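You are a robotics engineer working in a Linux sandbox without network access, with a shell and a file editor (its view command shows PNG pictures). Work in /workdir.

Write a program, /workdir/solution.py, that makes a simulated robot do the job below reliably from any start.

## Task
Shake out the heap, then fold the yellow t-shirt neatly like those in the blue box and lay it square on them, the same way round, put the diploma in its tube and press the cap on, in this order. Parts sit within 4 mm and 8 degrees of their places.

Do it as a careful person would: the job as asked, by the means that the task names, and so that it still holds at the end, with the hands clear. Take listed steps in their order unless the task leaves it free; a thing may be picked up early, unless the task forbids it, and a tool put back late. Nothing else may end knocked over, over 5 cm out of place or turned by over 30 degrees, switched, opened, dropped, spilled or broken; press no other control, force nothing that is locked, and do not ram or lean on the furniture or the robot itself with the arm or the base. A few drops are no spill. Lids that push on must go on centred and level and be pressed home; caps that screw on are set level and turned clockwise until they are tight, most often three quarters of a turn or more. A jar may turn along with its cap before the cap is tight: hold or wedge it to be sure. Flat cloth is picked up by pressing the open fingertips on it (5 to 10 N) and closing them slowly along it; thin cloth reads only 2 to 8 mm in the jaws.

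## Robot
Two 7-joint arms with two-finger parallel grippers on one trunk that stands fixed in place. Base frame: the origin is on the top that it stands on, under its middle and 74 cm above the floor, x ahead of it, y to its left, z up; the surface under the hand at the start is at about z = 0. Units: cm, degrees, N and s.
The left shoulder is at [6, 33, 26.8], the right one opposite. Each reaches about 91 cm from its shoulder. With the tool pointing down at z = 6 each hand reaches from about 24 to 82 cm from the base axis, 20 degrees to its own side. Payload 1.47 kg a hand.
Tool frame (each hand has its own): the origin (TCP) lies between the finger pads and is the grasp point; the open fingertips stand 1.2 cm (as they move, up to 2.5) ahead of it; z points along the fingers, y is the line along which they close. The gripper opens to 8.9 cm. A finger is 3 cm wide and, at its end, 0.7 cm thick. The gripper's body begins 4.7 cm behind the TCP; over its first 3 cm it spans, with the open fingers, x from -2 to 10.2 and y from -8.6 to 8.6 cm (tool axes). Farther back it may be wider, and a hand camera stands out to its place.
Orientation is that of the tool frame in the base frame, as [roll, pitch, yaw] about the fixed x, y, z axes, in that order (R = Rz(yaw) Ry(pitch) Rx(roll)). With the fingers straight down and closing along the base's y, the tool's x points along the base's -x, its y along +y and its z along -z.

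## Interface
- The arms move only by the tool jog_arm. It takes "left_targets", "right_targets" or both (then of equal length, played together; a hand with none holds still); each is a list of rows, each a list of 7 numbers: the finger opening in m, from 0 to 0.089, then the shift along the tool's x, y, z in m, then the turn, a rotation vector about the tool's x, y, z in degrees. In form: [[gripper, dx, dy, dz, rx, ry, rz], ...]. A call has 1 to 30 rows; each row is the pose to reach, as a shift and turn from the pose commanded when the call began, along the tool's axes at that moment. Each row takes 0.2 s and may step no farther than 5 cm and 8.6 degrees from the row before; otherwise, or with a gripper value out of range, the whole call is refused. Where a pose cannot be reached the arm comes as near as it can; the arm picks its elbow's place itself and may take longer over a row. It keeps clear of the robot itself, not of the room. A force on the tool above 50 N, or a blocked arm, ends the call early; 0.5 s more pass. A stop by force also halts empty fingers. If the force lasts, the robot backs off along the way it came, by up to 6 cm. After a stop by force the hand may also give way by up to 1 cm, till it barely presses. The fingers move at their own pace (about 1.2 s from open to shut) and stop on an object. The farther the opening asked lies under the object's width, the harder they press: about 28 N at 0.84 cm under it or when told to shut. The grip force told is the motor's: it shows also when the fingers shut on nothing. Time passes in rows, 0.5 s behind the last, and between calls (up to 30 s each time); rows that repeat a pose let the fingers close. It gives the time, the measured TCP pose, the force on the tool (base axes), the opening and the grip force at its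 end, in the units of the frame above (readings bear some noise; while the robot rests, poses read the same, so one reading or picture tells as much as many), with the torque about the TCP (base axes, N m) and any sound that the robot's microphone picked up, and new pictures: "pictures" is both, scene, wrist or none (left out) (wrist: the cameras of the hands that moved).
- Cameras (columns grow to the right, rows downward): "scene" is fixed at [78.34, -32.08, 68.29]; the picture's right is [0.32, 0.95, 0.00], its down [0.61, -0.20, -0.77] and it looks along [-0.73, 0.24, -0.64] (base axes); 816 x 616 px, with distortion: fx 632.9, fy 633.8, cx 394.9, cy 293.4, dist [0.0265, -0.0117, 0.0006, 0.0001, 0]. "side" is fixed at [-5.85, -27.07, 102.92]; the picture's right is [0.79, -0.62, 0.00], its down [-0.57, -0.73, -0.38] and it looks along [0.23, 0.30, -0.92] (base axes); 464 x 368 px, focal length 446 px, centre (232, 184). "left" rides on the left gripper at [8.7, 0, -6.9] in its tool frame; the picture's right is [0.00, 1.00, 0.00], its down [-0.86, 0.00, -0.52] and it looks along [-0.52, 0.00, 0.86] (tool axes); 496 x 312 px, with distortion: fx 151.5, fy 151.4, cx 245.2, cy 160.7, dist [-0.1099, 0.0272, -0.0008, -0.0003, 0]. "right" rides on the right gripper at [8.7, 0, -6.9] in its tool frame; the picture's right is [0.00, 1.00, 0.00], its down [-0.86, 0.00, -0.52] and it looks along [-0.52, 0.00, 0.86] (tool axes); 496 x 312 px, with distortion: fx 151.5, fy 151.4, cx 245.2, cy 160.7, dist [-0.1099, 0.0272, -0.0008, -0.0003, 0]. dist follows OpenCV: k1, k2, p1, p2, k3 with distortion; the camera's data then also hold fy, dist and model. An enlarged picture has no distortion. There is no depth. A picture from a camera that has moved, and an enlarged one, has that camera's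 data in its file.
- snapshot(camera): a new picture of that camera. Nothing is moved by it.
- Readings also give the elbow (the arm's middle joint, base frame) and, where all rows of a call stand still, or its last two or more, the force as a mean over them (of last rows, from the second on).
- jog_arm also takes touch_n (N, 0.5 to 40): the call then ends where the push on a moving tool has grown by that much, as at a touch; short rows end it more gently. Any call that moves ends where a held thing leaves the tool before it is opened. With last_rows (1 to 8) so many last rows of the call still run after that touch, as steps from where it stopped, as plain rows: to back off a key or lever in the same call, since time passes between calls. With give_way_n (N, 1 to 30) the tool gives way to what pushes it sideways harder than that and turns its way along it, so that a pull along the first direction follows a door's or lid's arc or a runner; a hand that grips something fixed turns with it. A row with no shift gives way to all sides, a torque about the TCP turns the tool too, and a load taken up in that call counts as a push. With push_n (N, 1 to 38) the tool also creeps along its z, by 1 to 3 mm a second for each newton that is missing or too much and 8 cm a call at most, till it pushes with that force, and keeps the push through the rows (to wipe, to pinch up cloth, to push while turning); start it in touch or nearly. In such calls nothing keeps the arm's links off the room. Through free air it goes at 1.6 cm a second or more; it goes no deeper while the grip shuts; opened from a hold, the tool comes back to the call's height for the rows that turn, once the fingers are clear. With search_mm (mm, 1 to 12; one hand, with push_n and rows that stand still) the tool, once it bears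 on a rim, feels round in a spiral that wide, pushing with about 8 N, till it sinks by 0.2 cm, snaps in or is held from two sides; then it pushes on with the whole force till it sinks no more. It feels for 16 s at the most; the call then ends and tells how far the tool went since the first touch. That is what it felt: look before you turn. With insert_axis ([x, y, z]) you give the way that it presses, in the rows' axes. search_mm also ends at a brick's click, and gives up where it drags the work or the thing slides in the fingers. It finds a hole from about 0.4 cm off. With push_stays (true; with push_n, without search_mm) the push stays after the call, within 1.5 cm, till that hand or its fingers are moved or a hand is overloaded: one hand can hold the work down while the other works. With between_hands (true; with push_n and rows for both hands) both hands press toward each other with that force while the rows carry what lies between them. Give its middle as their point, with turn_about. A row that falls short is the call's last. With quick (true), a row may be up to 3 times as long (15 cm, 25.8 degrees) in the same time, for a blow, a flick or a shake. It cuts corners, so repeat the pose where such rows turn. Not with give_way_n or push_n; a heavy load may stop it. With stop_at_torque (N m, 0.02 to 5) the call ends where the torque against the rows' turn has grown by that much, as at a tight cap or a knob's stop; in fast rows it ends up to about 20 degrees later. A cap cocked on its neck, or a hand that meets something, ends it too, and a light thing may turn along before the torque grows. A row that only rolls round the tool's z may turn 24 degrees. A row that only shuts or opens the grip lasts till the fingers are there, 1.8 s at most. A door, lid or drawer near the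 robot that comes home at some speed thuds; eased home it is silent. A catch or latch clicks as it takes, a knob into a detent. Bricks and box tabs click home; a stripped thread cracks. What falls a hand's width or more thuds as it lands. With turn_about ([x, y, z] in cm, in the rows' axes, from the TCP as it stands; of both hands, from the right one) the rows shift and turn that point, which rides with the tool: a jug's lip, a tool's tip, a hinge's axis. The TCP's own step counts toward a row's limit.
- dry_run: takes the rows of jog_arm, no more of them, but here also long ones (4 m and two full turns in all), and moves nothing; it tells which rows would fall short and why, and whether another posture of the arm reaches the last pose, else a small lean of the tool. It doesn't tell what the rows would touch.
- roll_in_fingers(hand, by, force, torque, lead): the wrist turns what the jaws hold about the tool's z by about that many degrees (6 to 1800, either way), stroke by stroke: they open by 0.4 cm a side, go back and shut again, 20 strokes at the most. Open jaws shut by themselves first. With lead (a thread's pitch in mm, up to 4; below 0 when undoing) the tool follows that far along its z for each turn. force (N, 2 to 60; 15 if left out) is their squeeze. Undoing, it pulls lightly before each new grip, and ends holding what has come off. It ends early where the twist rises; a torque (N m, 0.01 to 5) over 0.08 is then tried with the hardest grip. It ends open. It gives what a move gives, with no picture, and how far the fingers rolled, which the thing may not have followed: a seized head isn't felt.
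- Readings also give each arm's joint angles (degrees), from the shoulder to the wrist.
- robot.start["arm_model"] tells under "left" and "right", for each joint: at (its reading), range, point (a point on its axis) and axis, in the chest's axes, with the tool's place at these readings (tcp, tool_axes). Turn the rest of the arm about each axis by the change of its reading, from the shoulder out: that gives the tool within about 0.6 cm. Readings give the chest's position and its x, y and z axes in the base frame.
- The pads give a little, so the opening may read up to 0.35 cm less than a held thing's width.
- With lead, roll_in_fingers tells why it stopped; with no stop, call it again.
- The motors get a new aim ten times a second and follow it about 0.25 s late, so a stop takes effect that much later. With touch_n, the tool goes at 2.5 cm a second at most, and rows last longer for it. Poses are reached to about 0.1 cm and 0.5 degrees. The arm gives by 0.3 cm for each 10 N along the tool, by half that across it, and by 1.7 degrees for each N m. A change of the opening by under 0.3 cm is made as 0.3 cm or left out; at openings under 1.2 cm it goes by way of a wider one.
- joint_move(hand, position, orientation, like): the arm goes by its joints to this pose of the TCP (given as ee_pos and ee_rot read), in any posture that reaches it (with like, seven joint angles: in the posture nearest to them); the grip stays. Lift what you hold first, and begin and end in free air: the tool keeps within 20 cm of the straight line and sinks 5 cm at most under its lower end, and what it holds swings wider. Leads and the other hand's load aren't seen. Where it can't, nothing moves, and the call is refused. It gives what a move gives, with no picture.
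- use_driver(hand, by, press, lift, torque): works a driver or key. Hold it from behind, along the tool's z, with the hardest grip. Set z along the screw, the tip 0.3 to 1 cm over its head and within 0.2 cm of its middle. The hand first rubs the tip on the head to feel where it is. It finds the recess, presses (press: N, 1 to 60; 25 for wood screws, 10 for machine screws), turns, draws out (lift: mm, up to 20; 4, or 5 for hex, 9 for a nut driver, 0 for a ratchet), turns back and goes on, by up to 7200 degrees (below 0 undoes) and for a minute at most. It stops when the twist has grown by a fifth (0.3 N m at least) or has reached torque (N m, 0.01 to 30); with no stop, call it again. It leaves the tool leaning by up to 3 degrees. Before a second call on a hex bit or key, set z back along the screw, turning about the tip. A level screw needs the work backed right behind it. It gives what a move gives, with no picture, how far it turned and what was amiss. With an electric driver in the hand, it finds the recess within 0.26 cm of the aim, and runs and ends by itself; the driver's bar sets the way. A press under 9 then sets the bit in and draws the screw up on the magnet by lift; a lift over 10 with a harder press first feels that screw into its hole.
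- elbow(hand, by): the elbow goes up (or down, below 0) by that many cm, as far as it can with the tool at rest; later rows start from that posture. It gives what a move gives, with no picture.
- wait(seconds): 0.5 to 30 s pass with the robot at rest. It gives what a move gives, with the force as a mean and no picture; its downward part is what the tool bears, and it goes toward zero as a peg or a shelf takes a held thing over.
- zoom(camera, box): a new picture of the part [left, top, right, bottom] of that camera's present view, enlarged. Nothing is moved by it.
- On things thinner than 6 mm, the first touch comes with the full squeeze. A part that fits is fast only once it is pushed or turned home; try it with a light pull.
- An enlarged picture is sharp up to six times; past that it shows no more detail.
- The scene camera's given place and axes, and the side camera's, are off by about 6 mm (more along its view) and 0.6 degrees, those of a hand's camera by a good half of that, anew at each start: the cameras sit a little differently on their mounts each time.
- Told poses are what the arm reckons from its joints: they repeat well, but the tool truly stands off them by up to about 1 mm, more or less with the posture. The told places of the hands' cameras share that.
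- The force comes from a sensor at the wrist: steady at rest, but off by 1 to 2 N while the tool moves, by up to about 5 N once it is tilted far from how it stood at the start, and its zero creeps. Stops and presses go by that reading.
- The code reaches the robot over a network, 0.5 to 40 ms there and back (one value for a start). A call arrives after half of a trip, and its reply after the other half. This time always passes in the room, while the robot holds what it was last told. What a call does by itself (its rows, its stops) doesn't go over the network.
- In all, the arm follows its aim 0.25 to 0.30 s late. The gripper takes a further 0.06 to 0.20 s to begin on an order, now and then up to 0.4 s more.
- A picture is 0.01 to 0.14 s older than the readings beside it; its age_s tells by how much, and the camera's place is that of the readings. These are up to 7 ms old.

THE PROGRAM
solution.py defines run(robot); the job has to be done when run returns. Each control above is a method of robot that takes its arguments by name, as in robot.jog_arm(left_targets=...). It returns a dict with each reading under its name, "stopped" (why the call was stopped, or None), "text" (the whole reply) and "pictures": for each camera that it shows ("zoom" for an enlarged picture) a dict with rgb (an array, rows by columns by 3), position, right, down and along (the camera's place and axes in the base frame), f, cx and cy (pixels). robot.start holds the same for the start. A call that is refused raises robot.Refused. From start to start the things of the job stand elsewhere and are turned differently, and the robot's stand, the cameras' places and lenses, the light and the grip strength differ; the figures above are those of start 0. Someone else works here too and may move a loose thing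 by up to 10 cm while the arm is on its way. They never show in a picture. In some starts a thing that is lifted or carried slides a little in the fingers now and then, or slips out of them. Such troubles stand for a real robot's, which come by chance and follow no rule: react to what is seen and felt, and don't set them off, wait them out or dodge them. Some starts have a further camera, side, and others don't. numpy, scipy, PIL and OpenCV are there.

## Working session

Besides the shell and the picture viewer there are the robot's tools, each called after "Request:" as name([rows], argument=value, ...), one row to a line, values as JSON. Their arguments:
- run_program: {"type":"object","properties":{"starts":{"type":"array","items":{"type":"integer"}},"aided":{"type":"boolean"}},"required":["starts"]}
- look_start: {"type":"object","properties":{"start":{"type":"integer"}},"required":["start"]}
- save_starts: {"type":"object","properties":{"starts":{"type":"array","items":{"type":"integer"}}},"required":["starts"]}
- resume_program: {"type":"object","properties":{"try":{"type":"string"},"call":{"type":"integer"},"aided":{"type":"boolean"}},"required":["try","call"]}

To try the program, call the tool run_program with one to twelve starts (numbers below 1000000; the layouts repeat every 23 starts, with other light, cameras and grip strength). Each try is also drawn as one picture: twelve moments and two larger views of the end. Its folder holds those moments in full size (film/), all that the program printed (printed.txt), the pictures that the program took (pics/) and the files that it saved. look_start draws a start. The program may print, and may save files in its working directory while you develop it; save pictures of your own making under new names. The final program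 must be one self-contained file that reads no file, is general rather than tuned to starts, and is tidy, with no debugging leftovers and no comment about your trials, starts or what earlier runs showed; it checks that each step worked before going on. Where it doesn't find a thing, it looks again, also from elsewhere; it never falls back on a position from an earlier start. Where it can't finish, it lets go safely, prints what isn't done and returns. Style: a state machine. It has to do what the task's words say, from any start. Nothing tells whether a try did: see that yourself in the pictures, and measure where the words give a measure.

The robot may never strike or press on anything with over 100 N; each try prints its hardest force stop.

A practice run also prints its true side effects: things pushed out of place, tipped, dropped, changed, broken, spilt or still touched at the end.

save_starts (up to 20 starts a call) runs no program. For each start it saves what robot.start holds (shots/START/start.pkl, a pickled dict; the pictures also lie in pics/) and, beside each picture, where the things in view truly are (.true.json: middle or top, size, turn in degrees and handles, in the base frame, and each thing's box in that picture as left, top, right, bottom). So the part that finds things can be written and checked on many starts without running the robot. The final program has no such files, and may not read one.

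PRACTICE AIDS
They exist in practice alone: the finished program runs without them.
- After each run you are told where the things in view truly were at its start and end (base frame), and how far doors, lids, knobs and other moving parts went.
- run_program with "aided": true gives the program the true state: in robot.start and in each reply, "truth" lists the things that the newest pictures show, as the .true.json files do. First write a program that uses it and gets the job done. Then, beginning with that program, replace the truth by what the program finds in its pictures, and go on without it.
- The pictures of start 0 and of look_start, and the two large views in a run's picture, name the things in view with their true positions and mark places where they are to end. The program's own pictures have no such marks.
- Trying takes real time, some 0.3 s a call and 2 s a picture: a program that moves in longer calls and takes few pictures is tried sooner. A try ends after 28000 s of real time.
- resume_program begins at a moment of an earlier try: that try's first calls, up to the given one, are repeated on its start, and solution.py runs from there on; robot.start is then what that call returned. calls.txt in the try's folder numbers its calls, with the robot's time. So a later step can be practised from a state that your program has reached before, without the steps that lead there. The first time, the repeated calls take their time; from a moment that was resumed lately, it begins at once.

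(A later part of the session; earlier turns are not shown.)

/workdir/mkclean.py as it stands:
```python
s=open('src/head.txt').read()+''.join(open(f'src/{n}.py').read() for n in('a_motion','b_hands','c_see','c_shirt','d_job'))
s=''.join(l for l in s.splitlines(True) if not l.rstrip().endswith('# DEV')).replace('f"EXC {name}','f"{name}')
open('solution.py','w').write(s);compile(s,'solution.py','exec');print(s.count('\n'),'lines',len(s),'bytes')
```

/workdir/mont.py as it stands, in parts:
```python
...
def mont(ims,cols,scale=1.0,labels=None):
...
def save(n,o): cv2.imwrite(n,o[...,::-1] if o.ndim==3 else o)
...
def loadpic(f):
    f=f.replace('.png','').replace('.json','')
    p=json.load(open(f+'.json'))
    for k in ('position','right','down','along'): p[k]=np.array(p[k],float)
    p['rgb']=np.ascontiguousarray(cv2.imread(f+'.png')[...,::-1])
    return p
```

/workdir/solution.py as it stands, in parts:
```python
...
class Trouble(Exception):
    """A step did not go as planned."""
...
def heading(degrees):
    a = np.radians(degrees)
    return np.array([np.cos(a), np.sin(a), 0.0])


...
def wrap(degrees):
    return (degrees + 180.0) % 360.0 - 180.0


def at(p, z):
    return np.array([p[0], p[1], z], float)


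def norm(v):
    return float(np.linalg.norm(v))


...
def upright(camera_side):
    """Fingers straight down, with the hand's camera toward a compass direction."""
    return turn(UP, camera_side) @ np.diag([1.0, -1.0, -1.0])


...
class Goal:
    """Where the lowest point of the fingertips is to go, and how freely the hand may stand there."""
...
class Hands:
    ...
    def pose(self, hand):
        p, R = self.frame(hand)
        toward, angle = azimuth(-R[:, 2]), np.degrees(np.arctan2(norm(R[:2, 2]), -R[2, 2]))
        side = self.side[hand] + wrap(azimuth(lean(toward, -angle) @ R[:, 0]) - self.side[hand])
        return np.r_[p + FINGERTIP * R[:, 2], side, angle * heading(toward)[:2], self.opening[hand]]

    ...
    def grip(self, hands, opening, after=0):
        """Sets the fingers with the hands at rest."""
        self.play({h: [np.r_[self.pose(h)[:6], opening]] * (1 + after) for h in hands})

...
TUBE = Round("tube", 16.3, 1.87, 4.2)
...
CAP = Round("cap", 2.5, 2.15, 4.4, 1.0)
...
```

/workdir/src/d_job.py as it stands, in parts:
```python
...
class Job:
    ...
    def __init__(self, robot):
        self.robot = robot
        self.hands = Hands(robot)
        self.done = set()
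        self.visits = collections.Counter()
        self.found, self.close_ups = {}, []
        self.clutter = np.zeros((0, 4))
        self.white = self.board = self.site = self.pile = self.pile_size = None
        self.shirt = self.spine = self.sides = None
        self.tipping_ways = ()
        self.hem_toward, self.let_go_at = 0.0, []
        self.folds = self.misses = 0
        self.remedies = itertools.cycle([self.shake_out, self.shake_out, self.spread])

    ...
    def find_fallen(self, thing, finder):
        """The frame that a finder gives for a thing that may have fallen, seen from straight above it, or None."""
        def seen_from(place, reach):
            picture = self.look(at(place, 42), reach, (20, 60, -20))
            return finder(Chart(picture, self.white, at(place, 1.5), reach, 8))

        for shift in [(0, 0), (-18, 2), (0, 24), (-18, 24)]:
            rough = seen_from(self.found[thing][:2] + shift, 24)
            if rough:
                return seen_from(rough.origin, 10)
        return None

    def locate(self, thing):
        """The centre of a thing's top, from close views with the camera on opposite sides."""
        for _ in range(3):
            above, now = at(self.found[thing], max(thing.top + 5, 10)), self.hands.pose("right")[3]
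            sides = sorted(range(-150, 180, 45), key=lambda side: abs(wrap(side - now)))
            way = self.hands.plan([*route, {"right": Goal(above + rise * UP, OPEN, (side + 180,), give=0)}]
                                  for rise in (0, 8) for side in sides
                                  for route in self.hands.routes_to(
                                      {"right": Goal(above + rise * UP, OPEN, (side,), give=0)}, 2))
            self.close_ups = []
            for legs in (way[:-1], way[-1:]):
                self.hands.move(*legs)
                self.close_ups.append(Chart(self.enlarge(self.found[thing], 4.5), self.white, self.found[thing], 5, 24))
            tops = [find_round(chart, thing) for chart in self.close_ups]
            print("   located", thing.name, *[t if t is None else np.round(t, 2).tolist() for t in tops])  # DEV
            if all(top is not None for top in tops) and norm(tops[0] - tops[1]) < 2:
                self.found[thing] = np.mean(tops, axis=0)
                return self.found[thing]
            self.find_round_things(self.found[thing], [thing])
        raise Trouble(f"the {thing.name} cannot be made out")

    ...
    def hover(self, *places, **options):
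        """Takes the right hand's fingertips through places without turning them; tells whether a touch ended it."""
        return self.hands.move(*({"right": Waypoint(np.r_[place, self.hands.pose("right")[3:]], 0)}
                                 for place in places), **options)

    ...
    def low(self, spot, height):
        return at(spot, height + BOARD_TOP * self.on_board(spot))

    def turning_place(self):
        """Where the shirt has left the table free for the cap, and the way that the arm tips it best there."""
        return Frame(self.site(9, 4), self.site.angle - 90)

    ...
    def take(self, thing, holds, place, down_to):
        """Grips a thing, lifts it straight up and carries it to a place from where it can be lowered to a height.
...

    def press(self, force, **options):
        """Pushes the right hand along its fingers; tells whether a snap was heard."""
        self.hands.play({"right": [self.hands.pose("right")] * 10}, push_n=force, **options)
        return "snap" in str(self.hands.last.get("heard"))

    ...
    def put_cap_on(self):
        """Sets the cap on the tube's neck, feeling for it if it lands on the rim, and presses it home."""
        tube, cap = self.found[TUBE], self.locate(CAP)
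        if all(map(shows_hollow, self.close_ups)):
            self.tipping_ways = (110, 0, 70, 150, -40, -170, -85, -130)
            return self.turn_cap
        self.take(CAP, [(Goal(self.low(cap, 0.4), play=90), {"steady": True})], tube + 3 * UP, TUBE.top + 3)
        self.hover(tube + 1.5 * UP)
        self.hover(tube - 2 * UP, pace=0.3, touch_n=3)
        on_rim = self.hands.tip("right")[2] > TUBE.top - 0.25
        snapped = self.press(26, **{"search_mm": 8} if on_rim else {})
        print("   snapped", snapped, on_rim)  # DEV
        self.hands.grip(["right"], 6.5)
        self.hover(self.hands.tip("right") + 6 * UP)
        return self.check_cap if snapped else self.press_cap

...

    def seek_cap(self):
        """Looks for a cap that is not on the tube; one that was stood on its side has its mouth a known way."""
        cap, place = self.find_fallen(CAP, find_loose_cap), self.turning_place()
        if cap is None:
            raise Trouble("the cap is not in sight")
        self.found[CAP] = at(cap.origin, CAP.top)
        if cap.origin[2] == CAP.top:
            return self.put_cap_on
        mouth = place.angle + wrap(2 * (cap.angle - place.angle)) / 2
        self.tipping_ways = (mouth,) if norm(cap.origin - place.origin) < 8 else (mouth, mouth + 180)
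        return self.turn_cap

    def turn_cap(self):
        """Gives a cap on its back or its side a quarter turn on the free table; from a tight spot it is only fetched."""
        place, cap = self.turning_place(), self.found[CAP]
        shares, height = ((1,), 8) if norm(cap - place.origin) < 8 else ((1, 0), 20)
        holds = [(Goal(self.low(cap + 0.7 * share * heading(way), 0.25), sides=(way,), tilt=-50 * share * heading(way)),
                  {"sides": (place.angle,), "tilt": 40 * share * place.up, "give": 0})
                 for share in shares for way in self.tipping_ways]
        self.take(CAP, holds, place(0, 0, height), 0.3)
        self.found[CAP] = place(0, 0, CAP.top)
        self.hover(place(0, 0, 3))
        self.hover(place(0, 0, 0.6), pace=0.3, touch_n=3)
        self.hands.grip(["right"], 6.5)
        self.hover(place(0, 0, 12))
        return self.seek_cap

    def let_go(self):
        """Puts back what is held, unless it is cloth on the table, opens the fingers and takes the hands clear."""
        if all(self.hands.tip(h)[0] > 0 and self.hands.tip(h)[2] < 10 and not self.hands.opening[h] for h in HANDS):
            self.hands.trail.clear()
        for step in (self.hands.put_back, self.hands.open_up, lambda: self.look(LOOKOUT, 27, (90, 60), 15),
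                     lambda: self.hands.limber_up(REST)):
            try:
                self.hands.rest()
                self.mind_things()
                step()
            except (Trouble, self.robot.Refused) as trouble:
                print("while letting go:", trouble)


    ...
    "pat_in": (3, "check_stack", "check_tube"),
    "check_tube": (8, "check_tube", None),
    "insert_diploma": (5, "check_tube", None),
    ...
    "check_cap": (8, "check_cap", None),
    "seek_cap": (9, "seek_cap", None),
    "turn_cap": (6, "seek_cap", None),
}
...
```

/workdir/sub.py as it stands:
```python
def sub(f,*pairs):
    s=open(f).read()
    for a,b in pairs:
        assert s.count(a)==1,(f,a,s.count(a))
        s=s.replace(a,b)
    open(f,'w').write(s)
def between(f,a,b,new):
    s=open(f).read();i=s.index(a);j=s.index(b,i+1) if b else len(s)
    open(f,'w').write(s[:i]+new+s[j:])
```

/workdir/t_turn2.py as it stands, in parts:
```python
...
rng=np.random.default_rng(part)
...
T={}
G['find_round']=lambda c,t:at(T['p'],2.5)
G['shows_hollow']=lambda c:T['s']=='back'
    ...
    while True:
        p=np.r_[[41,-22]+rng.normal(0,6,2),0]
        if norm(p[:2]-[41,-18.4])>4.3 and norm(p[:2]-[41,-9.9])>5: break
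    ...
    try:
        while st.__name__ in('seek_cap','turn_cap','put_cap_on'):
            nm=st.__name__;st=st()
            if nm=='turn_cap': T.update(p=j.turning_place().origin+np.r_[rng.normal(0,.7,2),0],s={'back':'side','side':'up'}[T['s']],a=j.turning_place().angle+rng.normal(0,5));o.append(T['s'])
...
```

Request:
run_program(starts=[20,21,22,23,25,26,32,33,35,37], aided=true)

```text
start 20: the program ran to its end; ended at 235 s after 163 calls; force stops 0; side effects: none; picture: runs/027_start20/film.png
truly, at the start (base frame, cm): yellow t-shirt middle [17.2, -12.8, 3.2], its own corners (two of the hem, then the upper outer ends) [[25.1, -12.4, 0.2], [17.9, -13.3, 0.1], [12.2, -3.0, 0.1], [22.7, -20.5, 0.1]], the middle of its top edge [8.8, -10.6, 0.5], 20% lying open; rolled diploma middle [41.0, -18.4, 8.0], turned 0.0 degrees; gold tube cap middle [41.0, -26.9, 1.6], turned 0.0 degrees; blue diploma tube middle [41.0, -9.9, 8.5], turned 0.0 degrees; diploma board middle [41.0, -17.9, 2.3], turned 0.0 degrees
truly, at the end (base frame, cm): yellow t-shirt middle [17.2, -12.8, 3.2], its own corners (two of the hem, then the upper outer ends) [[25.1, -12.4, 0.2], [17.9, -13.3, 0.1], [12.2, -3.0, 0.1], [22.7, -20.5, 0.1]], the middle of its top edge [8.8, -10.6, 0.5], 20% lying open; rolled diploma middle [41.0, -10.0, 8.4], turned 0.0 degrees; gold tube cap middle [41.0, -9.9, 16.1], turned -14.0 degrees; blue diploma tube middle [41.0, -9.9, 8.5], turned 0.0 degrees; tea towel middle [34.2, 29.2, 2.6], its own corners [[36.4, 26.7, 0.2], [31.9, 42.9, 0.0], [39.6, 35.1, 1.2], [39.0, 15.2, 0.1]], 17% lying open; diploma board middle [41.0, -17.9, 2.3], turned 0.0 degrees

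start 21: the program ran to its end; ended at 420 s after 314 calls; force stops 0; side effects: none; picture: runs/027_start21/film.png
truly, at the start (base frame, cm): yellow t-shirt middle [17.2, -12.8, 3.2], its own corners (two of the hem, then the upper outer ends) [[25.1, -12.4, 0.2], [17.9, -13.3, 0.1], [12.2, -3.0, 0.1], [22.7, -20.5, 0.1]], the middle of its top edge [8.8, -10.6, 0.5], 20% lying open; rolled diploma middle [41.0, -18.4, 8.0], turned 0.0 degrees; gold tube cap middle [41.0, -26.9, 1.6], turned 0.0 degrees; blue diploma tube middle [41.0, -9.9, 8.5], turned 0.0 degrees; diploma board middle [41.0, -17.9, 2.3], turned 0.0 degrees
truly, at the end (base frame, cm): yellow t-shirt middle [17.2, -12.8, 3.2], its own corners (two of the hem, then the upper outer ends) [[25.1, -12.4, 0.2], [17.9, -13.3, 0.1], [12.2, -3.0, 0.1], [22.7, -20.5, 0.1]], the middle of its top edge [8.8, -10.6, 0.5], 20% lying open; rolled diploma middle [41.0, -10.0, 8.4], turned -20.0 degrees; gold tube cap middle [35.3, -12.5, 1.6], turned -65.0 degrees; tea towel middle [34.2, 29.2, 2.6], its own corners [[36.4, 26.7, 0.2], [31.9, 42.9, 0.0], [39.6, 35.1, 1.2], [39.0, 15.2, 0.1]], 17% lying open; blue diploma tube middle [41.0, -9.9, 8.5], turned 0.0 degrees; diploma board middle [41.0, -17.9, 2.3], turned 0.0 degrees
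RuntimeError('DEV end')

start 22: the program ran to its end; ended at 233 s after 165 calls; force stops 0; side effects: none; picture: runs/027_start22/film.png
truly, at the start (base frame, cm): yellow t-shirt middle [17.2, -12.8, 3.2], its own corners (two of the hem, then the upper outer ends) [[25.1, -12.4, 0.2], [17.9, -13.3, 0.1], [12.2, -3.0, 0.1], [22.7, -20.5, 0.1]], the middle of its top edge [8.8, -10.6, 0.5], 20% lying open; rolled diploma middle [41.0, -18.4, 8.0], turned 0.0 degrees; gold tube cap middle [41.0, -26.9, 1.6], turned 0.0 degrees; blue diploma tube middle [41.0, -9.9, 8.5], turned 0.0 degrees; diploma board middle [41.0, -17.9, 2.3], turned 0.0 degrees
truly, at the end (base frame, cm): yellow t-shirt middle [17.2, -12.8, 3.2], its own corners (two of the hem, then the upper outer ends) [[25.1, -12.4, 0.2], [17.9, -13.3, 0.1], [12.2, -3.0, 0.1], [22.7, -20.5, 0.1]], the middle of its top edge [8.8, -10.6, 0.5], 20% lying open; rolled diploma middle [40.9, -9.8, 8.4], turned 0.0 degrees; gold tube cap middle [41.0, -9.9, 16.1], turned -47.0 degrees; blue diploma tube middle [41.0, -9.9, 8.5], turned 0.0 degrees; tea towel middle [34.2, 29.2, 2.6], its own corners [[36.4, 26.7, 0.2], [31.9, 42.9, 0.0], [39.6, 35.1, 1.2], [39.0, 15.2, 0.1]], 17% lying open; diploma board middle [41.0, -17.9, 2.3], turned 0.0 degrees

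start 23: the program ran to its end; ended at 337 s after 277 calls; force stops 0; side effects: none; picture: runs/027_start23/film.png
truly, at the start (base frame, cm): yellow t-shirt middle [17.8, -11.0, 3.2], its own corners (two of the hem, then the upper outer ends) [[9.9, -11.5, 0.2], [17.1, -10.6, 0.1], [22.7, -20.8, 0.1], [12.3, -3.3, 0.1]], the middle of its top edge [26.2, -13.2, 0.5], 20% lying open; rolled diploma middle [41.0, -18.4, 8.0], turned 0.0 degrees; gold tube cap middle [41.0, -26.9, 1.6], turned 0.0 degrees; blue diploma tube middle [41.0, -9.9, 8.5], turned 0.0 degrees; diploma board middle [41.0, -17.9, 2.3], turned 0.0 degrees; tea towel middle [34.2, 29.2, 2.6], its own corners [[36.4, 26.7, 0.2], [31.9, 42.9, 0.0], [39.6, 35.1, 1.2], [39.0, 15.2, 0.1]], 17% lying open
truly, at the end (base frame, cm): yellow t-shirt middle [17.8, -11.0, 3.2], its own corners (two of the hem, then the upper outer ends) [[9.9, -11.5, 0.2], [17.1, -10.6, 0.1], [22.7, -20.8, 0.1], [12.3, -3.3, 0.1]], the middle of its top edge [26.2, -13.2, 0.5], 20% lying open; rolled diploma middle [40.9, -10.0, 8.4], turned 1.0 degrees; gold tube cap middle [48.2, -27.9, 1.3], turned -42.0 degrees; tea towel middle [34.2, 29.2, 2.6], its own corners [[36.4, 26.7, 0.2], [31.9, 42.9, 0.0], [39.6, 35.1, 1.2], [39.0, 15.2, 0.1]], 17% lying open; blue diploma tube middle [41.0, -9.9, 8.5], turned 0.0 degrees; diploma board middle [41.0, -17.9, 2.3], turned 0.0 degrees

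start 25: the program ran to its end; ended at 216 s after 148 calls; force stops 0; side effects: none; picture: runs/027_start25/film.png
truly, at the start (base frame, cm): yellow t-shirt middle [17.2, -12.8, 3.2], its own corners (two of the hem, then the upper outer ends) [[25.1, -12.4, 0.2], [17.9, -13.3, 0.1], [12.2, -3.0, 0.1], [22.7, -20.5, 0.1]], the middle of its top edge [8.8, -10.6, 0.5], 20% lying open; rolled diploma middle [41.0, -18.4, 8.0], turned 0.0 degrees; gold tube cap middle [41.0, -26.9, 1.6], turned 0.0 degrees; blue diploma tube middle [41.0, -9.9, 8.5], turned 0.0 degrees; diploma board middle [41.0, -17.9, 2.3], turned 0.0 degrees
truly, at the end (base frame, cm): yellow t-shirt middle [17.2, -12.8, 3.2], its own corners (two of the hem, then the upper outer ends) [[25.1, -12.4, 0.2], [17.9, -13.3, 0.1], [12.2, -3.0, 0.1], [22.7, -20.5, 0.1]], the middle of its top edge [8.8, -10.6, 0.5], 20% lying open; rolled diploma middle [41.0, -10.0, 8.4], turned -2.0 degrees; gold tube cap middle [41.0, -9.9, 16.1], turned -6.0 degrees; blue diploma tube middle [41.0, -9.9, 8.5], turned -2.0 degrees; tea towel middle [34.2, 29.2, 2.6], its own corners [[36.4, 26.7, 0.2], [31.9, 42.9, 0.0], [39.6, 35.1, 1.2], [39.0, 15.2, 0.1]], 17% lying open; diploma board middle [41.0, -17.9, 2.3], turned 0.0 degrees

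start 26: the program ran to its end; ended at 223 s after 150 calls; force stops 0; side effects: none; picture: runs/027_start26/film.png
truly, at the start (base frame, cm): yellow t-shirt middle [17.2, -12.8, 3.2], its own corners (two of the hem, then the upper outer ends) [[25.1, -12.4, 0.2], [17.9, -13.3, 0.1], [12.2, -3.0, 0.1], [22.7, -20.5, 0.1]], the middle of its top edge [8.8, -10.6, 0.5], 20% lying open; rolled diploma middle [41.0, -18.4, 8.0], turned 0.0 degrees; gold tube cap middle [41.0, -26.9, 1.6], turned 0.0 degrees; blue diploma tube middle [41.0, -9.9, 8.5], turned 0.0 degrees; diploma board middle [41.0, -17.9, 2.3], turned 0.0 degrees
truly, at the end (base frame, cm): yellow t-shirt middle [17.2, -12.8, 3.2], its own corners (two of the hem, then the upper outer ends) [[25.1, -12.4, 0.2], [17.9, -13.3, 0.1], [12.2, -3.0, 0.1], [22.7, -20.5, 0.1]], the middle of its top edge [8.8, -10.6, 0.5], 20% lying open; rolled diploma middle [41.1, -9.8, 8.4], turned 2.0 degrees; gold tube cap middle [41.0, -9.9, 16.1], turned 20.0 degrees; blue diploma tube middle [41.0, -9.9, 8.5], turned 2.0 degrees; tea towel middle [34.2, 29.2, 2.6], its own corners [[36.4, 26.7, 0.2], [31.9, 42.9, 0.0], [39.6, 35.1, 1.2], [39.0, 15.2, 0.1]], 17% lying open; diploma board middle [41.0, -17.9, 2.3], turned 0.0 degrees

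start 32: the program ran to its end; ended at 224 s after 147 calls; force stops 0; side effects: none; picture: runs/027_start32/film.png
truly, at the start (base frame, cm): yellow t-shirt middle [17.2, -12.8, 3.2], its own corners (two of the hem, then the upper outer ends) [[25.1, -12.4, 0.2], [17.9, -13.3, 0.1], [12.2, -3.0, 0.1], [22.7, -20.5, 0.1]], the middle of its top edge [8.8, -10.6, 0.5], 20% lying open; rolled diploma middle [41.0, -18.4, 8.0], turned 0.0 degrees; gold tube cap middle [41.0, -26.9, 1.6], turned 0.0 degrees; blue diploma tube middle [41.0, -9.9, 8.5], turned 0.0 degrees; diploma board middle [41.0, -17.9, 2.3], turned 0.0 degrees
truly, at the end (base frame, cm): yellow t-shirt middle [17.2, -12.8, 3.2], its own corners (two of the hem, then the upper outer ends) [[25.1, -12.4, 0.2], [17.9, -13.3, 0.1], [12.2, -3.0, 0.1], [22.7, -20.5, 0.1]], the middle of its top edge [8.8, -10.6, 0.5], 20% lying open; rolled diploma middle [40.8, -9.9, 8.4], turned -19.0 degrees; gold tube cap middle [41.0, -9.9, 16.1], turned -54.0 degrees; blue diploma tube middle [41.0, -9.9, 8.5], turned 0.0 degrees; tea towel middle [34.2, 29.2, 2.6], its own corners [[36.4, 26.7, 0.2], [31.9, 42.9, 0.0], [39.6, 35.1, 1.2], [39.0, 15.2, 0.1]], 17% lying open; diploma board middle [41.0, -17.9, 2.3], turned 0.0 degrees

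start 33: the program ran to its end; ended at 246 s after 170 calls; force stops 0; side effects: none; picture: runs/027_start33/film.png
truly, at the start (base frame, cm): yellow t-shirt middle [17.8, -11.0, 3.2], its own corners (two of the hem, then the upper outer ends) [[9.9, -11.5, 0.2], [17.1, -10.6, 0.1], [22.7, -20.8, 0.1], [12.3, -3.3, 0.1]], the middle of its top edge [26.2, -13.2, 0.5], 20% lying open; rolled diploma middle [41.0, -18.4, 8.0], turned 0.0 degrees; gold tube cap middle [41.0, -26.9, 1.6], turned 0.0 degrees; blue diploma tube middle [41.0, -9.9, 8.5], turned 0.0 degrees; diploma board middle [41.0, -17.9, 2.3], turned 0.0 degrees
truly, at the end (base frame, cm): yellow t-shirt middle [17.8, -11.0, 3.2], its own corners (two of the hem, then the upper outer ends) [[9.9, -11.5, 0.2], [17.1, -10.6, 0.1], [22.7, -20.8, 0.1], [12.3, -3.3, 0.1]], the middle of its top edge [26.2, -13.2, 0.5], 20% lying open; rolled diploma middle [41.0, -9.9, 8.4], turned -4.0 degrees; gold tube cap middle [41.0, -9.8, 16.1], turned -83.0 degrees; blue diploma tube middle [41.0, -9.8, 8.5], turned -3.0 degrees; tea towel middle [34.2, 29.2, 2.6], its own corners [[36.4, 26.7, 0.2], [31.9, 42.9, 0.0], [39.6, 35.1, 1.2], [39.0, 15.2, 0.1]], 17% lying open; diploma board middle [41.0, -17.9, 2.3], turned 0.0 degrees

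start 35: the program ran to its end; ended at 243 s after 154 calls; force stops 0; side effects: none; picture: runs/027_start35/film.png
truly, at the start (base frame, cm): yellow t-shirt middle [17.2, -12.8, 3.2], its own corners (two of the hem, then the upper outer ends) [[25.1, -12.4, 0.2], [17.9, -13.3, 0.1], [12.2, -3.0, 0.1], [22.7, -20.5, 0.1]], the middle of its top edge [8.8, -10.6, 0.5], 20% lying open; rolled diploma middle [41.0, -18.4, 8.0], turned 0.0 degrees; gold tube cap middle [41.0, -26.9, 1.6], turned 0.0 degrees; blue diploma tube middle [41.0, -9.9, 8.5], turned 0.0 degrees; diploma board middle [41.0, -17.9, 2.3], turned 0.0 degrees
truly, at the end (base frame, cm): yellow t-shirt middle [17.2, -12.8, 3.2], its own corners (two of the hem, then the upper outer ends) [[25.1, -12.4, 0.2], [17.9, -13.3, 0.1], [12.2, -3.0, 0.1], [22.7, -20.5, 0.1]], the middle of its top edge [8.8, -10.6, 0.5], 20% lying open; rolled diploma middle [41.3, -10.0, 8.4], turned 0.0 degrees; gold tube cap middle [41.3, -9.9, 16.1], turned -12.0 degrees; blue diploma tube middle [41.3, -9.9, 8.5], turned 0.0 degrees; tea towel middle [34.2, 29.2, 2.6], its own corners [[36.4, 26.7, 0.2], [31.9, 42.9, 0.0], [39.6, 35.1, 1.2], [39.0, 15.2, 0.1]], 17% lying open; diploma board middle [41.2, -17.9, 2.3], turned -1.0 degrees

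start 37: the program ran to its end; ended at 263 s after 167 calls; force stops 0; side effects: none; picture: runs/027_start37/film.png
truly, at the start (base frame, cm): yellow t-shirt middle [17.2, -12.8, 3.2], its own corners (two of the hem, then the upper outer ends) [[25.1, -12.4, 0.2], [17.9, -13.3, 0.1], [12.2, -3.0, 0.1], [22.7, -20.5, 0.1]], the middle of its top edge [8.8, -10.6, 0.5], 20% lying open; rolled diploma middle [41.0, -18.4, 8.0], turned 0.0 degrees; gold tube cap middle [41.0, -26.9, 1.6], turned 0.0 degrees; blue diploma tube middle [41.0, -9.9, 8.5], turned 0.0 degrees; diploma board middle [41.0, -17.9, 2.3], turned 0.0 degrees; tea towel middle [34.2, 29.2, 2.6], its own corners [[36.4, 26.7, 0.2], [31.9, 42.9, 0.0], [39.6, 35.1, 1.2], [39.0, 15.2, 0.1]], 17% lying open
truly, at the end (base frame, cm): yellow t-shirt middle [17.2, -12.8, 3.2], its own corners (two of the hem, then the upper outer ends) [[25.1, -12.4, 0.2], [17.9, -13.3, 0.1], [12.2, -3.0, 0.1], [22.7, -20.5, 0.1]], the middle of its top edge [8.8, -10.6, 0.5], 20% lying open; rolled diploma middle [41.1, -9.7, 8.4], turned 2.0 degrees; gold tube cap middle [41.2, -9.8, 16.1], turned 9.0 degrees; blue diploma tube middle [41.2, -9.8, 8.5], turned 2.0 degrees; tea towel middle [34.2, 29.2, 2.6], its own corners [[36.4, 26.7, 0.2], [31.9, 42.9, 0.0], [39.6, 35.1, 1.2], [39.0, 15.2, 0.1]], 17% lying open; diploma board middle [41.4, -17.8, 2.3], turned 1.0 degrees
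```

```bash
cd /workdir && python mkclean.py; for k in 20 21 22 23 25 26 32 33 35 37; do echo "== $k: $(awk '/FORCED/{p=1} p' runs/027_start$k/log.txt | grep "truth\|EXC\|snapped" | sed 's/truth gold tube cap//' | cut -c1-90 | uniq | head -9 | tr -s ' ' | tr '\n' '|')"; done; for k in 21 23; do echo "== $k"; awk '/FORCED/{p=1} p' runs/027_start$k/log.txt | grep "located\|sought\|STATE\|EXC" | head -14; done
python - <<'EOF'
from mont import *
import glob,os
ims=[];lab=[]
for k in (21,23):
    Z=sorted(glob.glob(f'runs/027_start{k}/pics/*_zoom.png'))[-8:]
    for f in Z: ims.append(cv2.resize(loadpic(f)['rgb'],(400,252)));lab.append(f'{k} '+os.path.basename(f)[:3])
save('v/a.png',mont(ims,4,1,lab))
EOF
```

```text
1656 lines 87357 bytes
== 20: EXC put_cap_on: FORCED upset| [46.2, -25.4, 1.6] -70.0 180| [30.2, 2.0, 2.1] -87.0 90| [31.8, 2.2, 1.0] -14.0 0| snapped True False|
== 21: 
== 22: EXC put_cap_on: FORCED upset| [33.8, -20.9, 1.3] -65.0 169| [30.2, 2.3, 2.2] -77.0 90| [31.1, 2.5, 1.0] -46.0 0| snapped True False|
== 23: 
== 25: EXC put_cap_on: FORCED upset| [41.3, -27.0, 1.6] -70.0 180| [30.0, 2.0, 2.1] -87.0 90| [30.9, 2.4, 1.0] -3.0 0| snapped True False|
== 26: EXC put_cap_on: FORCED upset| [36.2, -23.5, 1.6] -86.0 180| [30.1, 2.5, 2.1] 94.0 90| [31.1, 2.4, 1.0] 17.0 0| snapped True False|
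== 32: EXC put_cap_on: FORCED upset| [41.8, -26.4, 1.6] -7.0 180| [30.0, 2.5, 2.2] -87.0 90| [31.3, 2.5, 1.0] -65.0 0| snapped True True|
== 33: EXC put_cap_on: FORCED upset| [33.0, -21.6, 1.3] -3.0 171| [27.9, 2.2, 1.0] -101.0 180| [29.9, 2.3, 2.2] -87.0 90| [31.3, 2.4, 1.0] -78.0 0| snapped True False|
== 35: 
== 37: EXC put_cap_on: FORCED upset| [49.7, -17.0, 1.0] -72.0 180| [29.6, 2.9, 2.1] 93.0 90| [31.2, 2.7, 1.0] 12.0 0| snapped False True|
== 21
== 23
```

View /workdir/v/a.png

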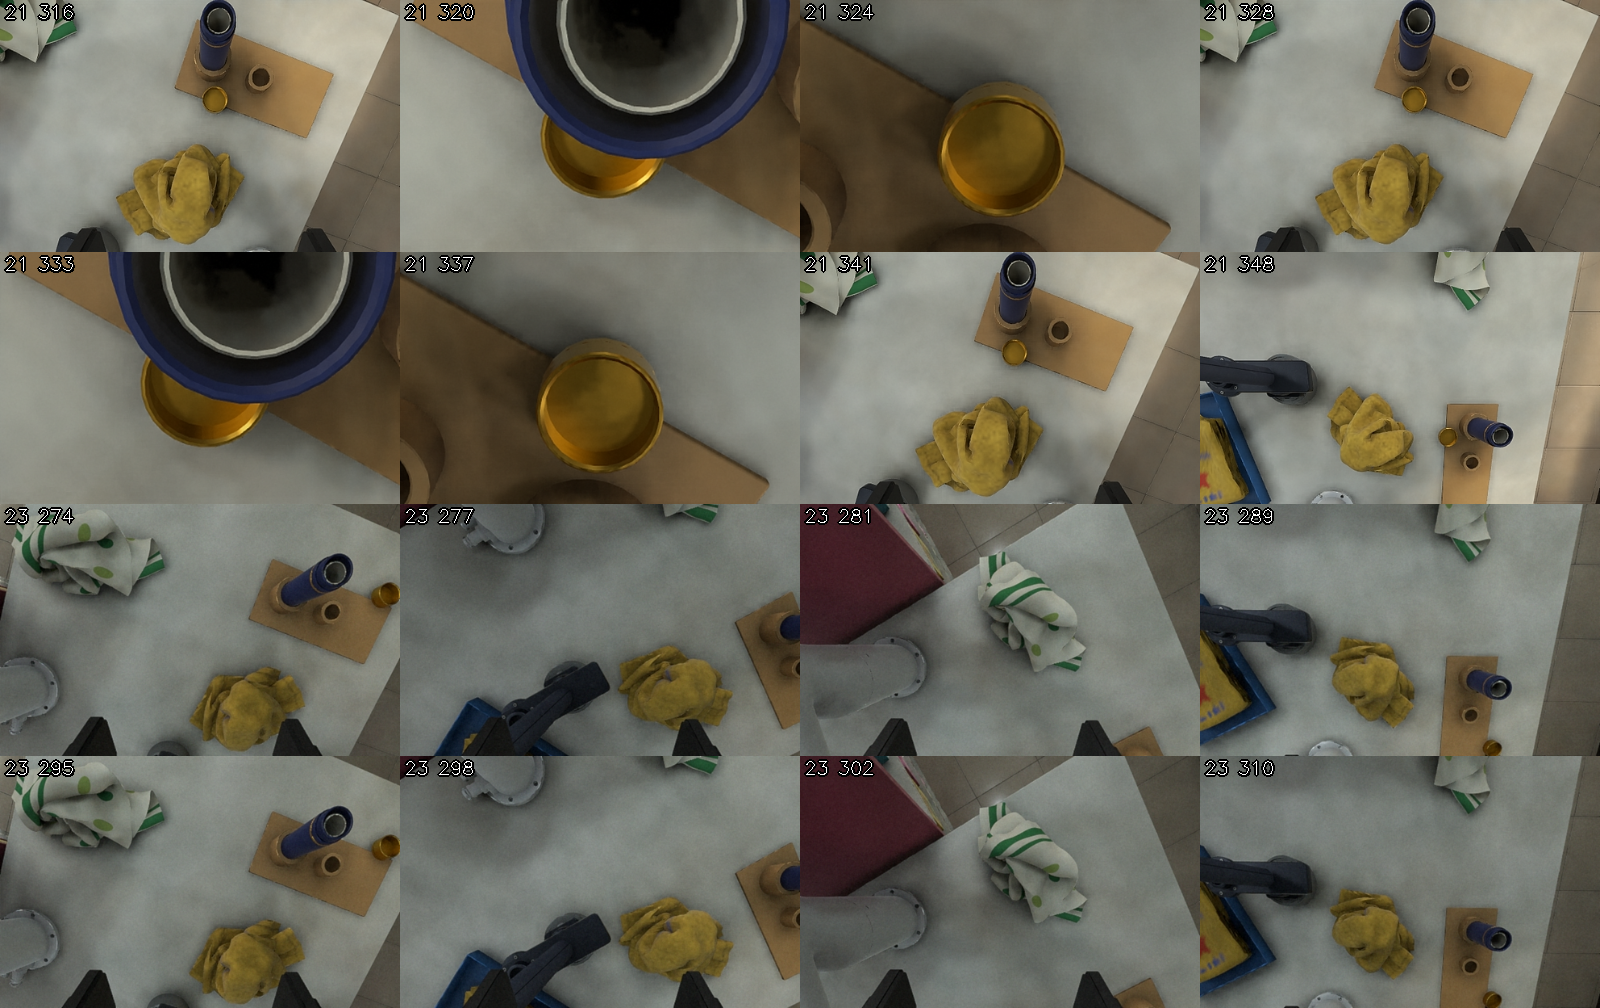

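```bash
cd /workdir && for k in 21 23 35; do echo "== $k"; grep -m1 -B7 "EXC" runs/027_start$k/log.txt | sed 's/ Q .*//' | cut -c1-200; done; echo; awk '/EXC/{p=1} p' runs/027_start35/log.txt | grep "truth\|EXC\|snapped" | cut -c1-90; echo == 37; awk '/FORCED/{p=1} p' runs/027_start37/log.txt | grep "take\|turn_cap\|put_cap_on\|press\|located" | sed 's/ Q .*//' | cut -c1-170 | tail -32
```

```text
== 21
[108.1|219] look r:[23.0,0.8,30.7] [20,-21,-8] F[-0.4,0.5,-0.2] w8.88 <0 3.3>  
   truth gold tube cap [27.7, 2.5, 1.0] -69.0 180
[109.8|224] take r:[23.0,0.8,30.7] [20,-20,-8] F[-0.2,0.5,-0.2] w8.88 <0 2.2>  
[111.8|227] take r:[27.5,2.3,4.4] [3,0,0] F[0.0,0.0,0.4] w6.21   
[114.0|229] take r:[27.3,2.4,0.2] [3,0,0] F[0.2,0.0,-0.1] w6.21   
[115.7|233] take r:[27.3,2.4,0.2] [3,0,0] F[0.1,0.0,0.3] w4.29   
[119.9|241] take r:[36.9,-16.6,20.9] [3,0,0] F[0.4,0.1,-0.5] w3.36  stopped in row 19 (right hand): the held thing left the tool 
EXC put_cap_on: stopped in row 19 (right hand): the held thing left the tool; the commanded pose is now the measured one
== 23
[110.5|205] look r:[22.8,1.2,30.7] [20,-21,-7] F[0.1,-0.2,0.0] w8.88 <0 2.4>  
   truth gold tube cap [27.4, 2.5, 1.0] -75.0 180
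[112.7|211] take r:[27.0,2.8,4.2] [3,0,0] F[-0.3,-0.1,-0.2] w6.20 <0 3.2>  
[114.9|213] take r:[27.1,2.8,0.3] [3,0,0] F[-0.1,0.0,0.1] w6.20   
[116.6|215] take r:[27.1,2.8,0.3] [3,0,0] F[0.2,-0.1,0.2] w4.28   
[122.0|228] take r:[47.0,-27.1,20.9] [3,0,0] F[0.3,0.1,-0.1] w4.28   
[123.3|232] put_cap_on r:[47.0,-27.0,12.5] [3,0,0] F[0.2,-0.1,0.4] w3.40  stopped in row 5 (right hand): the held thing left the tool 
EXC put_cap_on: stopped in row 5 (right hand): the held thing left the tool; the commanded pose is now the measured one
== 35
[62.8|132] locate r:[40.8,-27.0,10.0] [-60,0,0] F[0.1,-0.2,-0.2] w8.88   
   located cap [40.97, -26.95, 2.5] [40.93, -26.82, 2.5]
[67.7|141] take r:[40.8,-26.4,7.0] [66,12,-35] F[-0.3,-0.6,-0.2] w6.17 <0 2.3>  
[69.6|145] take r:[40.7,-26.2,6.0] [110,17,-47] F[-0.2,-0.5,-0.3] w6.17   
[71.8|148] take r:[40.6,-26.3,2.0] [110,17,-47] F[-0.1,-0.8,-0.3] w6.17   
[73.8|151] take r:[40.6,-26.2,2.0] [110,17,-47] F[0.1,-0.3,0.2] w4.32   
[79.3|163] take r:[31.9,-1.4,21.0] [18,37,-5] F[-0.1,-0.2,-0.5] w3.36  stopped in row 26 (right hand): the held thing left the tool 
EXC put_cap_on: stopped in row 26 (right hand): the held thing left the tool; the commanded pose is now the measured one

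EXC put_cap_on: stopped in row 26 (right hand): the held thing left the tool; the commande
   truth gold tube cap [38.5, -2.5, 1.0] -93.0 180
   truth gold tube cap [27.0, 2.0, 1.0] -42.0 180
   truth gold tube cap [30.0, 2.9, 2.1] -88.0 90
   truth gold tube cap [30.9, 2.8, 1.0] -12.0 0
   snapped True True
== 37
[176.9|361] turn_cap r:[30.4,2.5,3.0] [3,40,2] F[0.0,-0.7,1.0] w4.21   
[179.0|366] turn_cap r:[30.3,2.4,1.5] [3,40,2] F[0.4,-0.7,1.4] w4.21  stopped in row 8 (right hand): touch 
[181.1|371] turn_cap r:[30.3,2.4,1.5] [3,40,2] F[0.5,-0.6,1.3] w6.47   
[182.3|373] turn_cap r:[30.3,2.5,11.9] [3,39,2] F[0.4,-1.0,1.0] w6.47   
   sought [29.4, 3.3, 2.5] turn_cap (0.0,)
STATE turn_cap
[188.0|389] take r:[30.3,3.3,5.4] [0,-50,0] F[-2.2,0.3,0.2] w6.20 <0 2.3>  
[189.7|392] take r:[30.2,3.3,5.4] [0,-50,0] F[-1.8,0.1,0.6] w6.20   
[191.9|396] take r:[30.2,3.2,1.4] [0,-50,0] F[-1.7,0.4,0.8] w6.20   
[193.7|399] take r:[30.2,3.2,1.4] [0,-50,0] F[-1.9,0.1,0.8] w4.45   
[197.4|407] take r:[30.3,2.6,9.0] [3,40,2] F[0.6,-0.6,0.8] w4.41   
[198.4|409] turn_cap r:[30.4,2.3,3.0] [3,40,2] F[0.9,-0.7,1.0] w4.41   
[200.9|414] turn_cap r:[30.4,2.4,0.9] [3,40,2] F[0.6,-1.1,1.5] w4.41  stopped in row 9 (right hand): touch 
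[202.3|418] turn_cap r:[30.4,2.4,0.9] [3,40,2] F[0.7,-0.8,0.9] w6.47   
[203.6|420] turn_cap r:[30.4,2.5,12.1] [3,40,2] F[0.3,-0.4,0.7] w6.47   
   sought [31.1, 3.1, 2.5] put_cap_on (0.0,)
STATE put_cap_on
   located cap [31.52, 3.15, 2.5] [30.77, 2.48, 2.5]
[216.7|454] take r:[31.1,2.8,4.4] [165,0,0] F[0.4,0.2,0.8] w6.20 <0 3.3>  
[218.8|457] take r:[31.1,2.9,0.4] [165,0,0] F[0.4,-0.3,0.4] w6.20   
[220.6|459] take r:[31.1,2.9,0.4] [165,0,0] F[0.6,-0.3,0.4] w4.37   
[224.2|466] take r:[41.0,-9.9,19.2] [165,0,0] F[0.6,0.1,0.2] w4.37   
[224.9|468] put_cap_on r:[40.9,-9.8,17.8] [165,0,0] F[0.5,0.3,0.0] w4.37   
[226.7|473] put_cap_on r:[40.9,-9.8,16.7] [165,0,0] F[0.3,0.1,1.2] w4.37  stopped in row 6 (right hand): touch 
[243.9|527] press r:[40.5,-9.9,16.6] [165,0,-1] F[1.5,0.9,8.3] w4.37   
[245.5|531] put_cap_on r:[40.5,-9.9,16.6] [165,0,-1] F[0.2,-0.1,0.4] w6.47   
[246.5|532] put_cap_on r:[40.4,-10.1,22.2] [165,0,0] F[0.1,0.3,0.0] w6.47   
STATE press_cap
[253.3|546] press r:[41.3,-9.5,17.1] [165,0,0] F[-0.2,-4.2,30.0] w1.29 MISS1.4   
[255.2|549] press_cap r:[41.3,-9.5,17.2] [165,0,0] F[0.3,-0.1,0.7] w2.18   
[256.0|550] press_cap r:[40.5,-10.1,18.8] [165,0,0] F[0.5,-0.3,-0.1] w2.18 MISS1.6   
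[256.8|551] press_cap r:[40.9,-9.8,20.4] [165,0,0] F[0.6,-0.5,-0.2] w2.18   
```

```bash
cd /workdir && grep -c "left the tool" runs/0*/log.txt | grep -v ":0" ; python - <<'EOF'
from sub import *
between('src/d_job.py','    def seek_cap(self):','    def let_go(self):','''    def seek_cap(self):
        """Looks for a cap that is not on the tube, and for the ways along which it can be gripped."""
        cap, place = self.find_fallen(CAP, find_loose_cap), self.turning_place()
        if cap is None:
            raise Trouble("the cap is not in sight")
        self.found[CAP], on_side = at(cap.origin, CAP.top), cap.origin[2] > CAP.top
        axis = wrap(2 * (cap.angle - place.angle)) / 2
        self.cap_ways = place.angle + np.array([axis, axis + 180] if on_side else range(0, 360, 45))
        if norm(cap.origin - place.origin) > 9:
            return self.fetch_cap
        return self.turn_cap if on_side else self.check_tube

    def fetch_cap(self):
        """Brings a fallen cap, as it lies, to where there is room to turn it."""
        self.shift_cap(self.cap_ways, [(0, 0), (-30, -30), (-50, -50)], TUBE.top + 3)
        return self.seek_cap

    def turn_cap(self):
        """Tips the cap by a quarter turn, always the same way: from its back to its side, from there upright."""
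        self.shift_cap(self.cap_ways[:1], [(-50, 40)], 8)
        return self.seek_cap

''')
sub('src/d_job.py',
('''    def press(self, force, **options):''','''    def shift_cap(self, ways, leans, height):
        """Sets the cap down on the turning place; the hand leans along a way, by one angle here and another there."""
        place, cap = self.turning_place(), self.found[CAP]
        holds = [(Goal(self.low(cap - here / 70 * heading(way), 0.25), sides=(way,), tilt=here * heading(way)),
                  {"sides": (place.angle,), "tilt": there * place.up, "give": 0})
                 for here, there in leans for way in ways]
        self.take(CAP, holds, place(0, 0, height), 0.3)
        self.found[CAP] = place(0, 0, CAP.top)
        self.hover(place(0, 0, 3))
        self.hover(place(0, 0, 0.3), pace=0.3, touch_n=3)
        self.hands.grip(["right"], 6.5)
        self.hover(place(0, 0, 12))
        return self.seek_cap

    def press(self, force, **options):'''.replace("        return self.seek_cap\n","")),
('''            self.tipping_ways = (110, 0, 70, 150, -40, -170, -85, -130)
''',''),
('self.tipping_ways = ()','self.cap_ways = [0.0]'),
('''        for shift in [(0, 0), (-18, 2), (0, 24), (-18, 24)]:
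            rough = seen_from(self.found[thing][:2] + shift, 24)
''','''        for place in [self.found[thing], *(self.found[TUBE][:2] + [(-18, -8), (0, 14), (4, -14)])]:
            rough = seen_from(place, 24)
'''),
('''        for _ in range(3):
            above, now = at(self.found[thing], max(thing.top + 5, 10)), self.hands.pose("right")[3]
''','''        for off in (0, 90, -45):
            above, now = at(self.found[thing], max(thing.top + 5, 10)), self.hands.pose("right")[3] + off
'''),
('"check_tube": (8,','"check_tube": (14,'),
('''    "seek_cap": (9, "seek_cap", None),
''','''    "seek_cap": (12, "seek_cap", None),
    "fetch_cap": (4, "seek_cap", None),
'''))
sub('src/head.txt',('''                         check_tube -> put_cap_on <-> press_cap, check_cap, seek_cap, turn_cap
''','''                         check_tube -> put_cap_on -> check_cap <-> press_cap
                         check_cap -> seek_cap <-> fetch_cap, turn_cap   (for a cap that has fallen)
'''))
sub('t_turn2.py',("('seek_cap','turn_cap','put_cap_on')","('seek_cap','turn_cap','put_cap_on','fetch_cap','check_tube')"),
("nm=st.__name__;st=st()","nm=st.__name__;st=(j.locate(TUBE),j.put_cap_on)[1] if nm=='check_tube' else st()\n            if nm=='fetch_cap': T.update(p=j.turning_place().origin,a=j.turning_place().angle);o.append('fetch%d'%j.hands.pose('right')[4])"),
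("lambda c,t:at(T['p'],2.5)","lambda c,t:at(T['p'],2.5) if t is CAP else j.found[t]"),("[41,-22]+rng.normal(0,6,2)","[41,-17]+rng.normal(0,6,2)*[1,1.4]"))
EOF
python mkclean.py; awk 'length>120' solution.py
export OMP_NUM_THREADS=1 OPENBLAS_NUM_THREADS=1; python t_turn2.py 0 > /tmp/o1.txt 2>&1 & python t_turn2.py 2 > /tmp/o2.txt 2>&1; wait; cat /tmp/o1.txt /tmp/o2.txt | grep -v 'right=-0.1'
```

```text
runs/013_start6/log.txt:2
runs/014_start2/log.txt:2
runs/015_start0/log.txt:2
runs/015_start13/log.txt:2
runs/015_start6/log.txt:2
runs/018_start101/log.txt:2
runs/019_start30/log.txt:2
runs/019_start32/log.txt:2
runs/024_start21/log.txt:2
runs/027_start21/log.txt:2
runs/027_start23/log.txt:2
runs/027_start35/log.txt:2
1665 lines 87818 bytes
side [ 46.7 -22.9] 168 fetch0 up OK sim 84 cpu 1
back [ 37. -14.] 111 fetch-49 side up OK sim 114 cpu 25
back [45.7 -4.5] 103 fetch-49 side up OK sim 132 cpu 15
side [ 43.1 -27.1] 158 fetch0 up OK sim 82 cpu 1
back [ 37.  -20.7] 36 fetch0 side up OK sim 119 cpu 3
back [37.3 -1.7] 179 fetch-29 side up OK sim 112 cpu 4
side [ 48.8 -23.3] 174 fetch0 up OK sim 82 cpu 1
back [ 33.  -28.8] 144 fetch0 side up OK sim 111 cpu 2
back [ 45.2 -23.4] 151 fetch0 side up OK sim 117 cpu 2
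side [ 32.5 -14.8] 100 fetch-29 up OK sim 88 cpu 10
back [47.3 -5.2] 99 fetch-29 side up OK sim 116 cpu 13
back [ 40.3 -23.8] 14 fetch0 side up OK sim 110 cpu 3
side [26.4 -1.9] 131 up OK sim 71 cpu 2
back [ 39.  -23.7] 76 fetch0 side up OK sim 110 cpu 2
back [ 34.9 -10.4] 85 fetch-49 side up OK sim 122 cpu 5
side [ 34.2 -20.5] 161 fetch0 up OK sim 85 cpu 1
back [ 48.9 -32.7] 7 fetch0 side up OK sim 117 cpu 2
back [ 34.6 -29.9] 88 fetch0 side up OK sim 111 cpu 2
side [ 51.6 -14. ] 8 fetch0 up OK sim 81 cpu 1
back [ 35.6 -15.4] 177 fetch-29 side up OK sim 113 cpu 9
back [ 36.9 -23.9] 110 fetch0 side up OK sim 111 cpu 2
side [ 46.8 -25. ] 163 fetch0 up OK sim 83 cpu 1
back [ 41.3 -23.3] 69 fetch0 side up OK sim 115 cpu 3
back [45.1 -5.9] 35 fetch-49 side up OK sim 122 cpu 14
```

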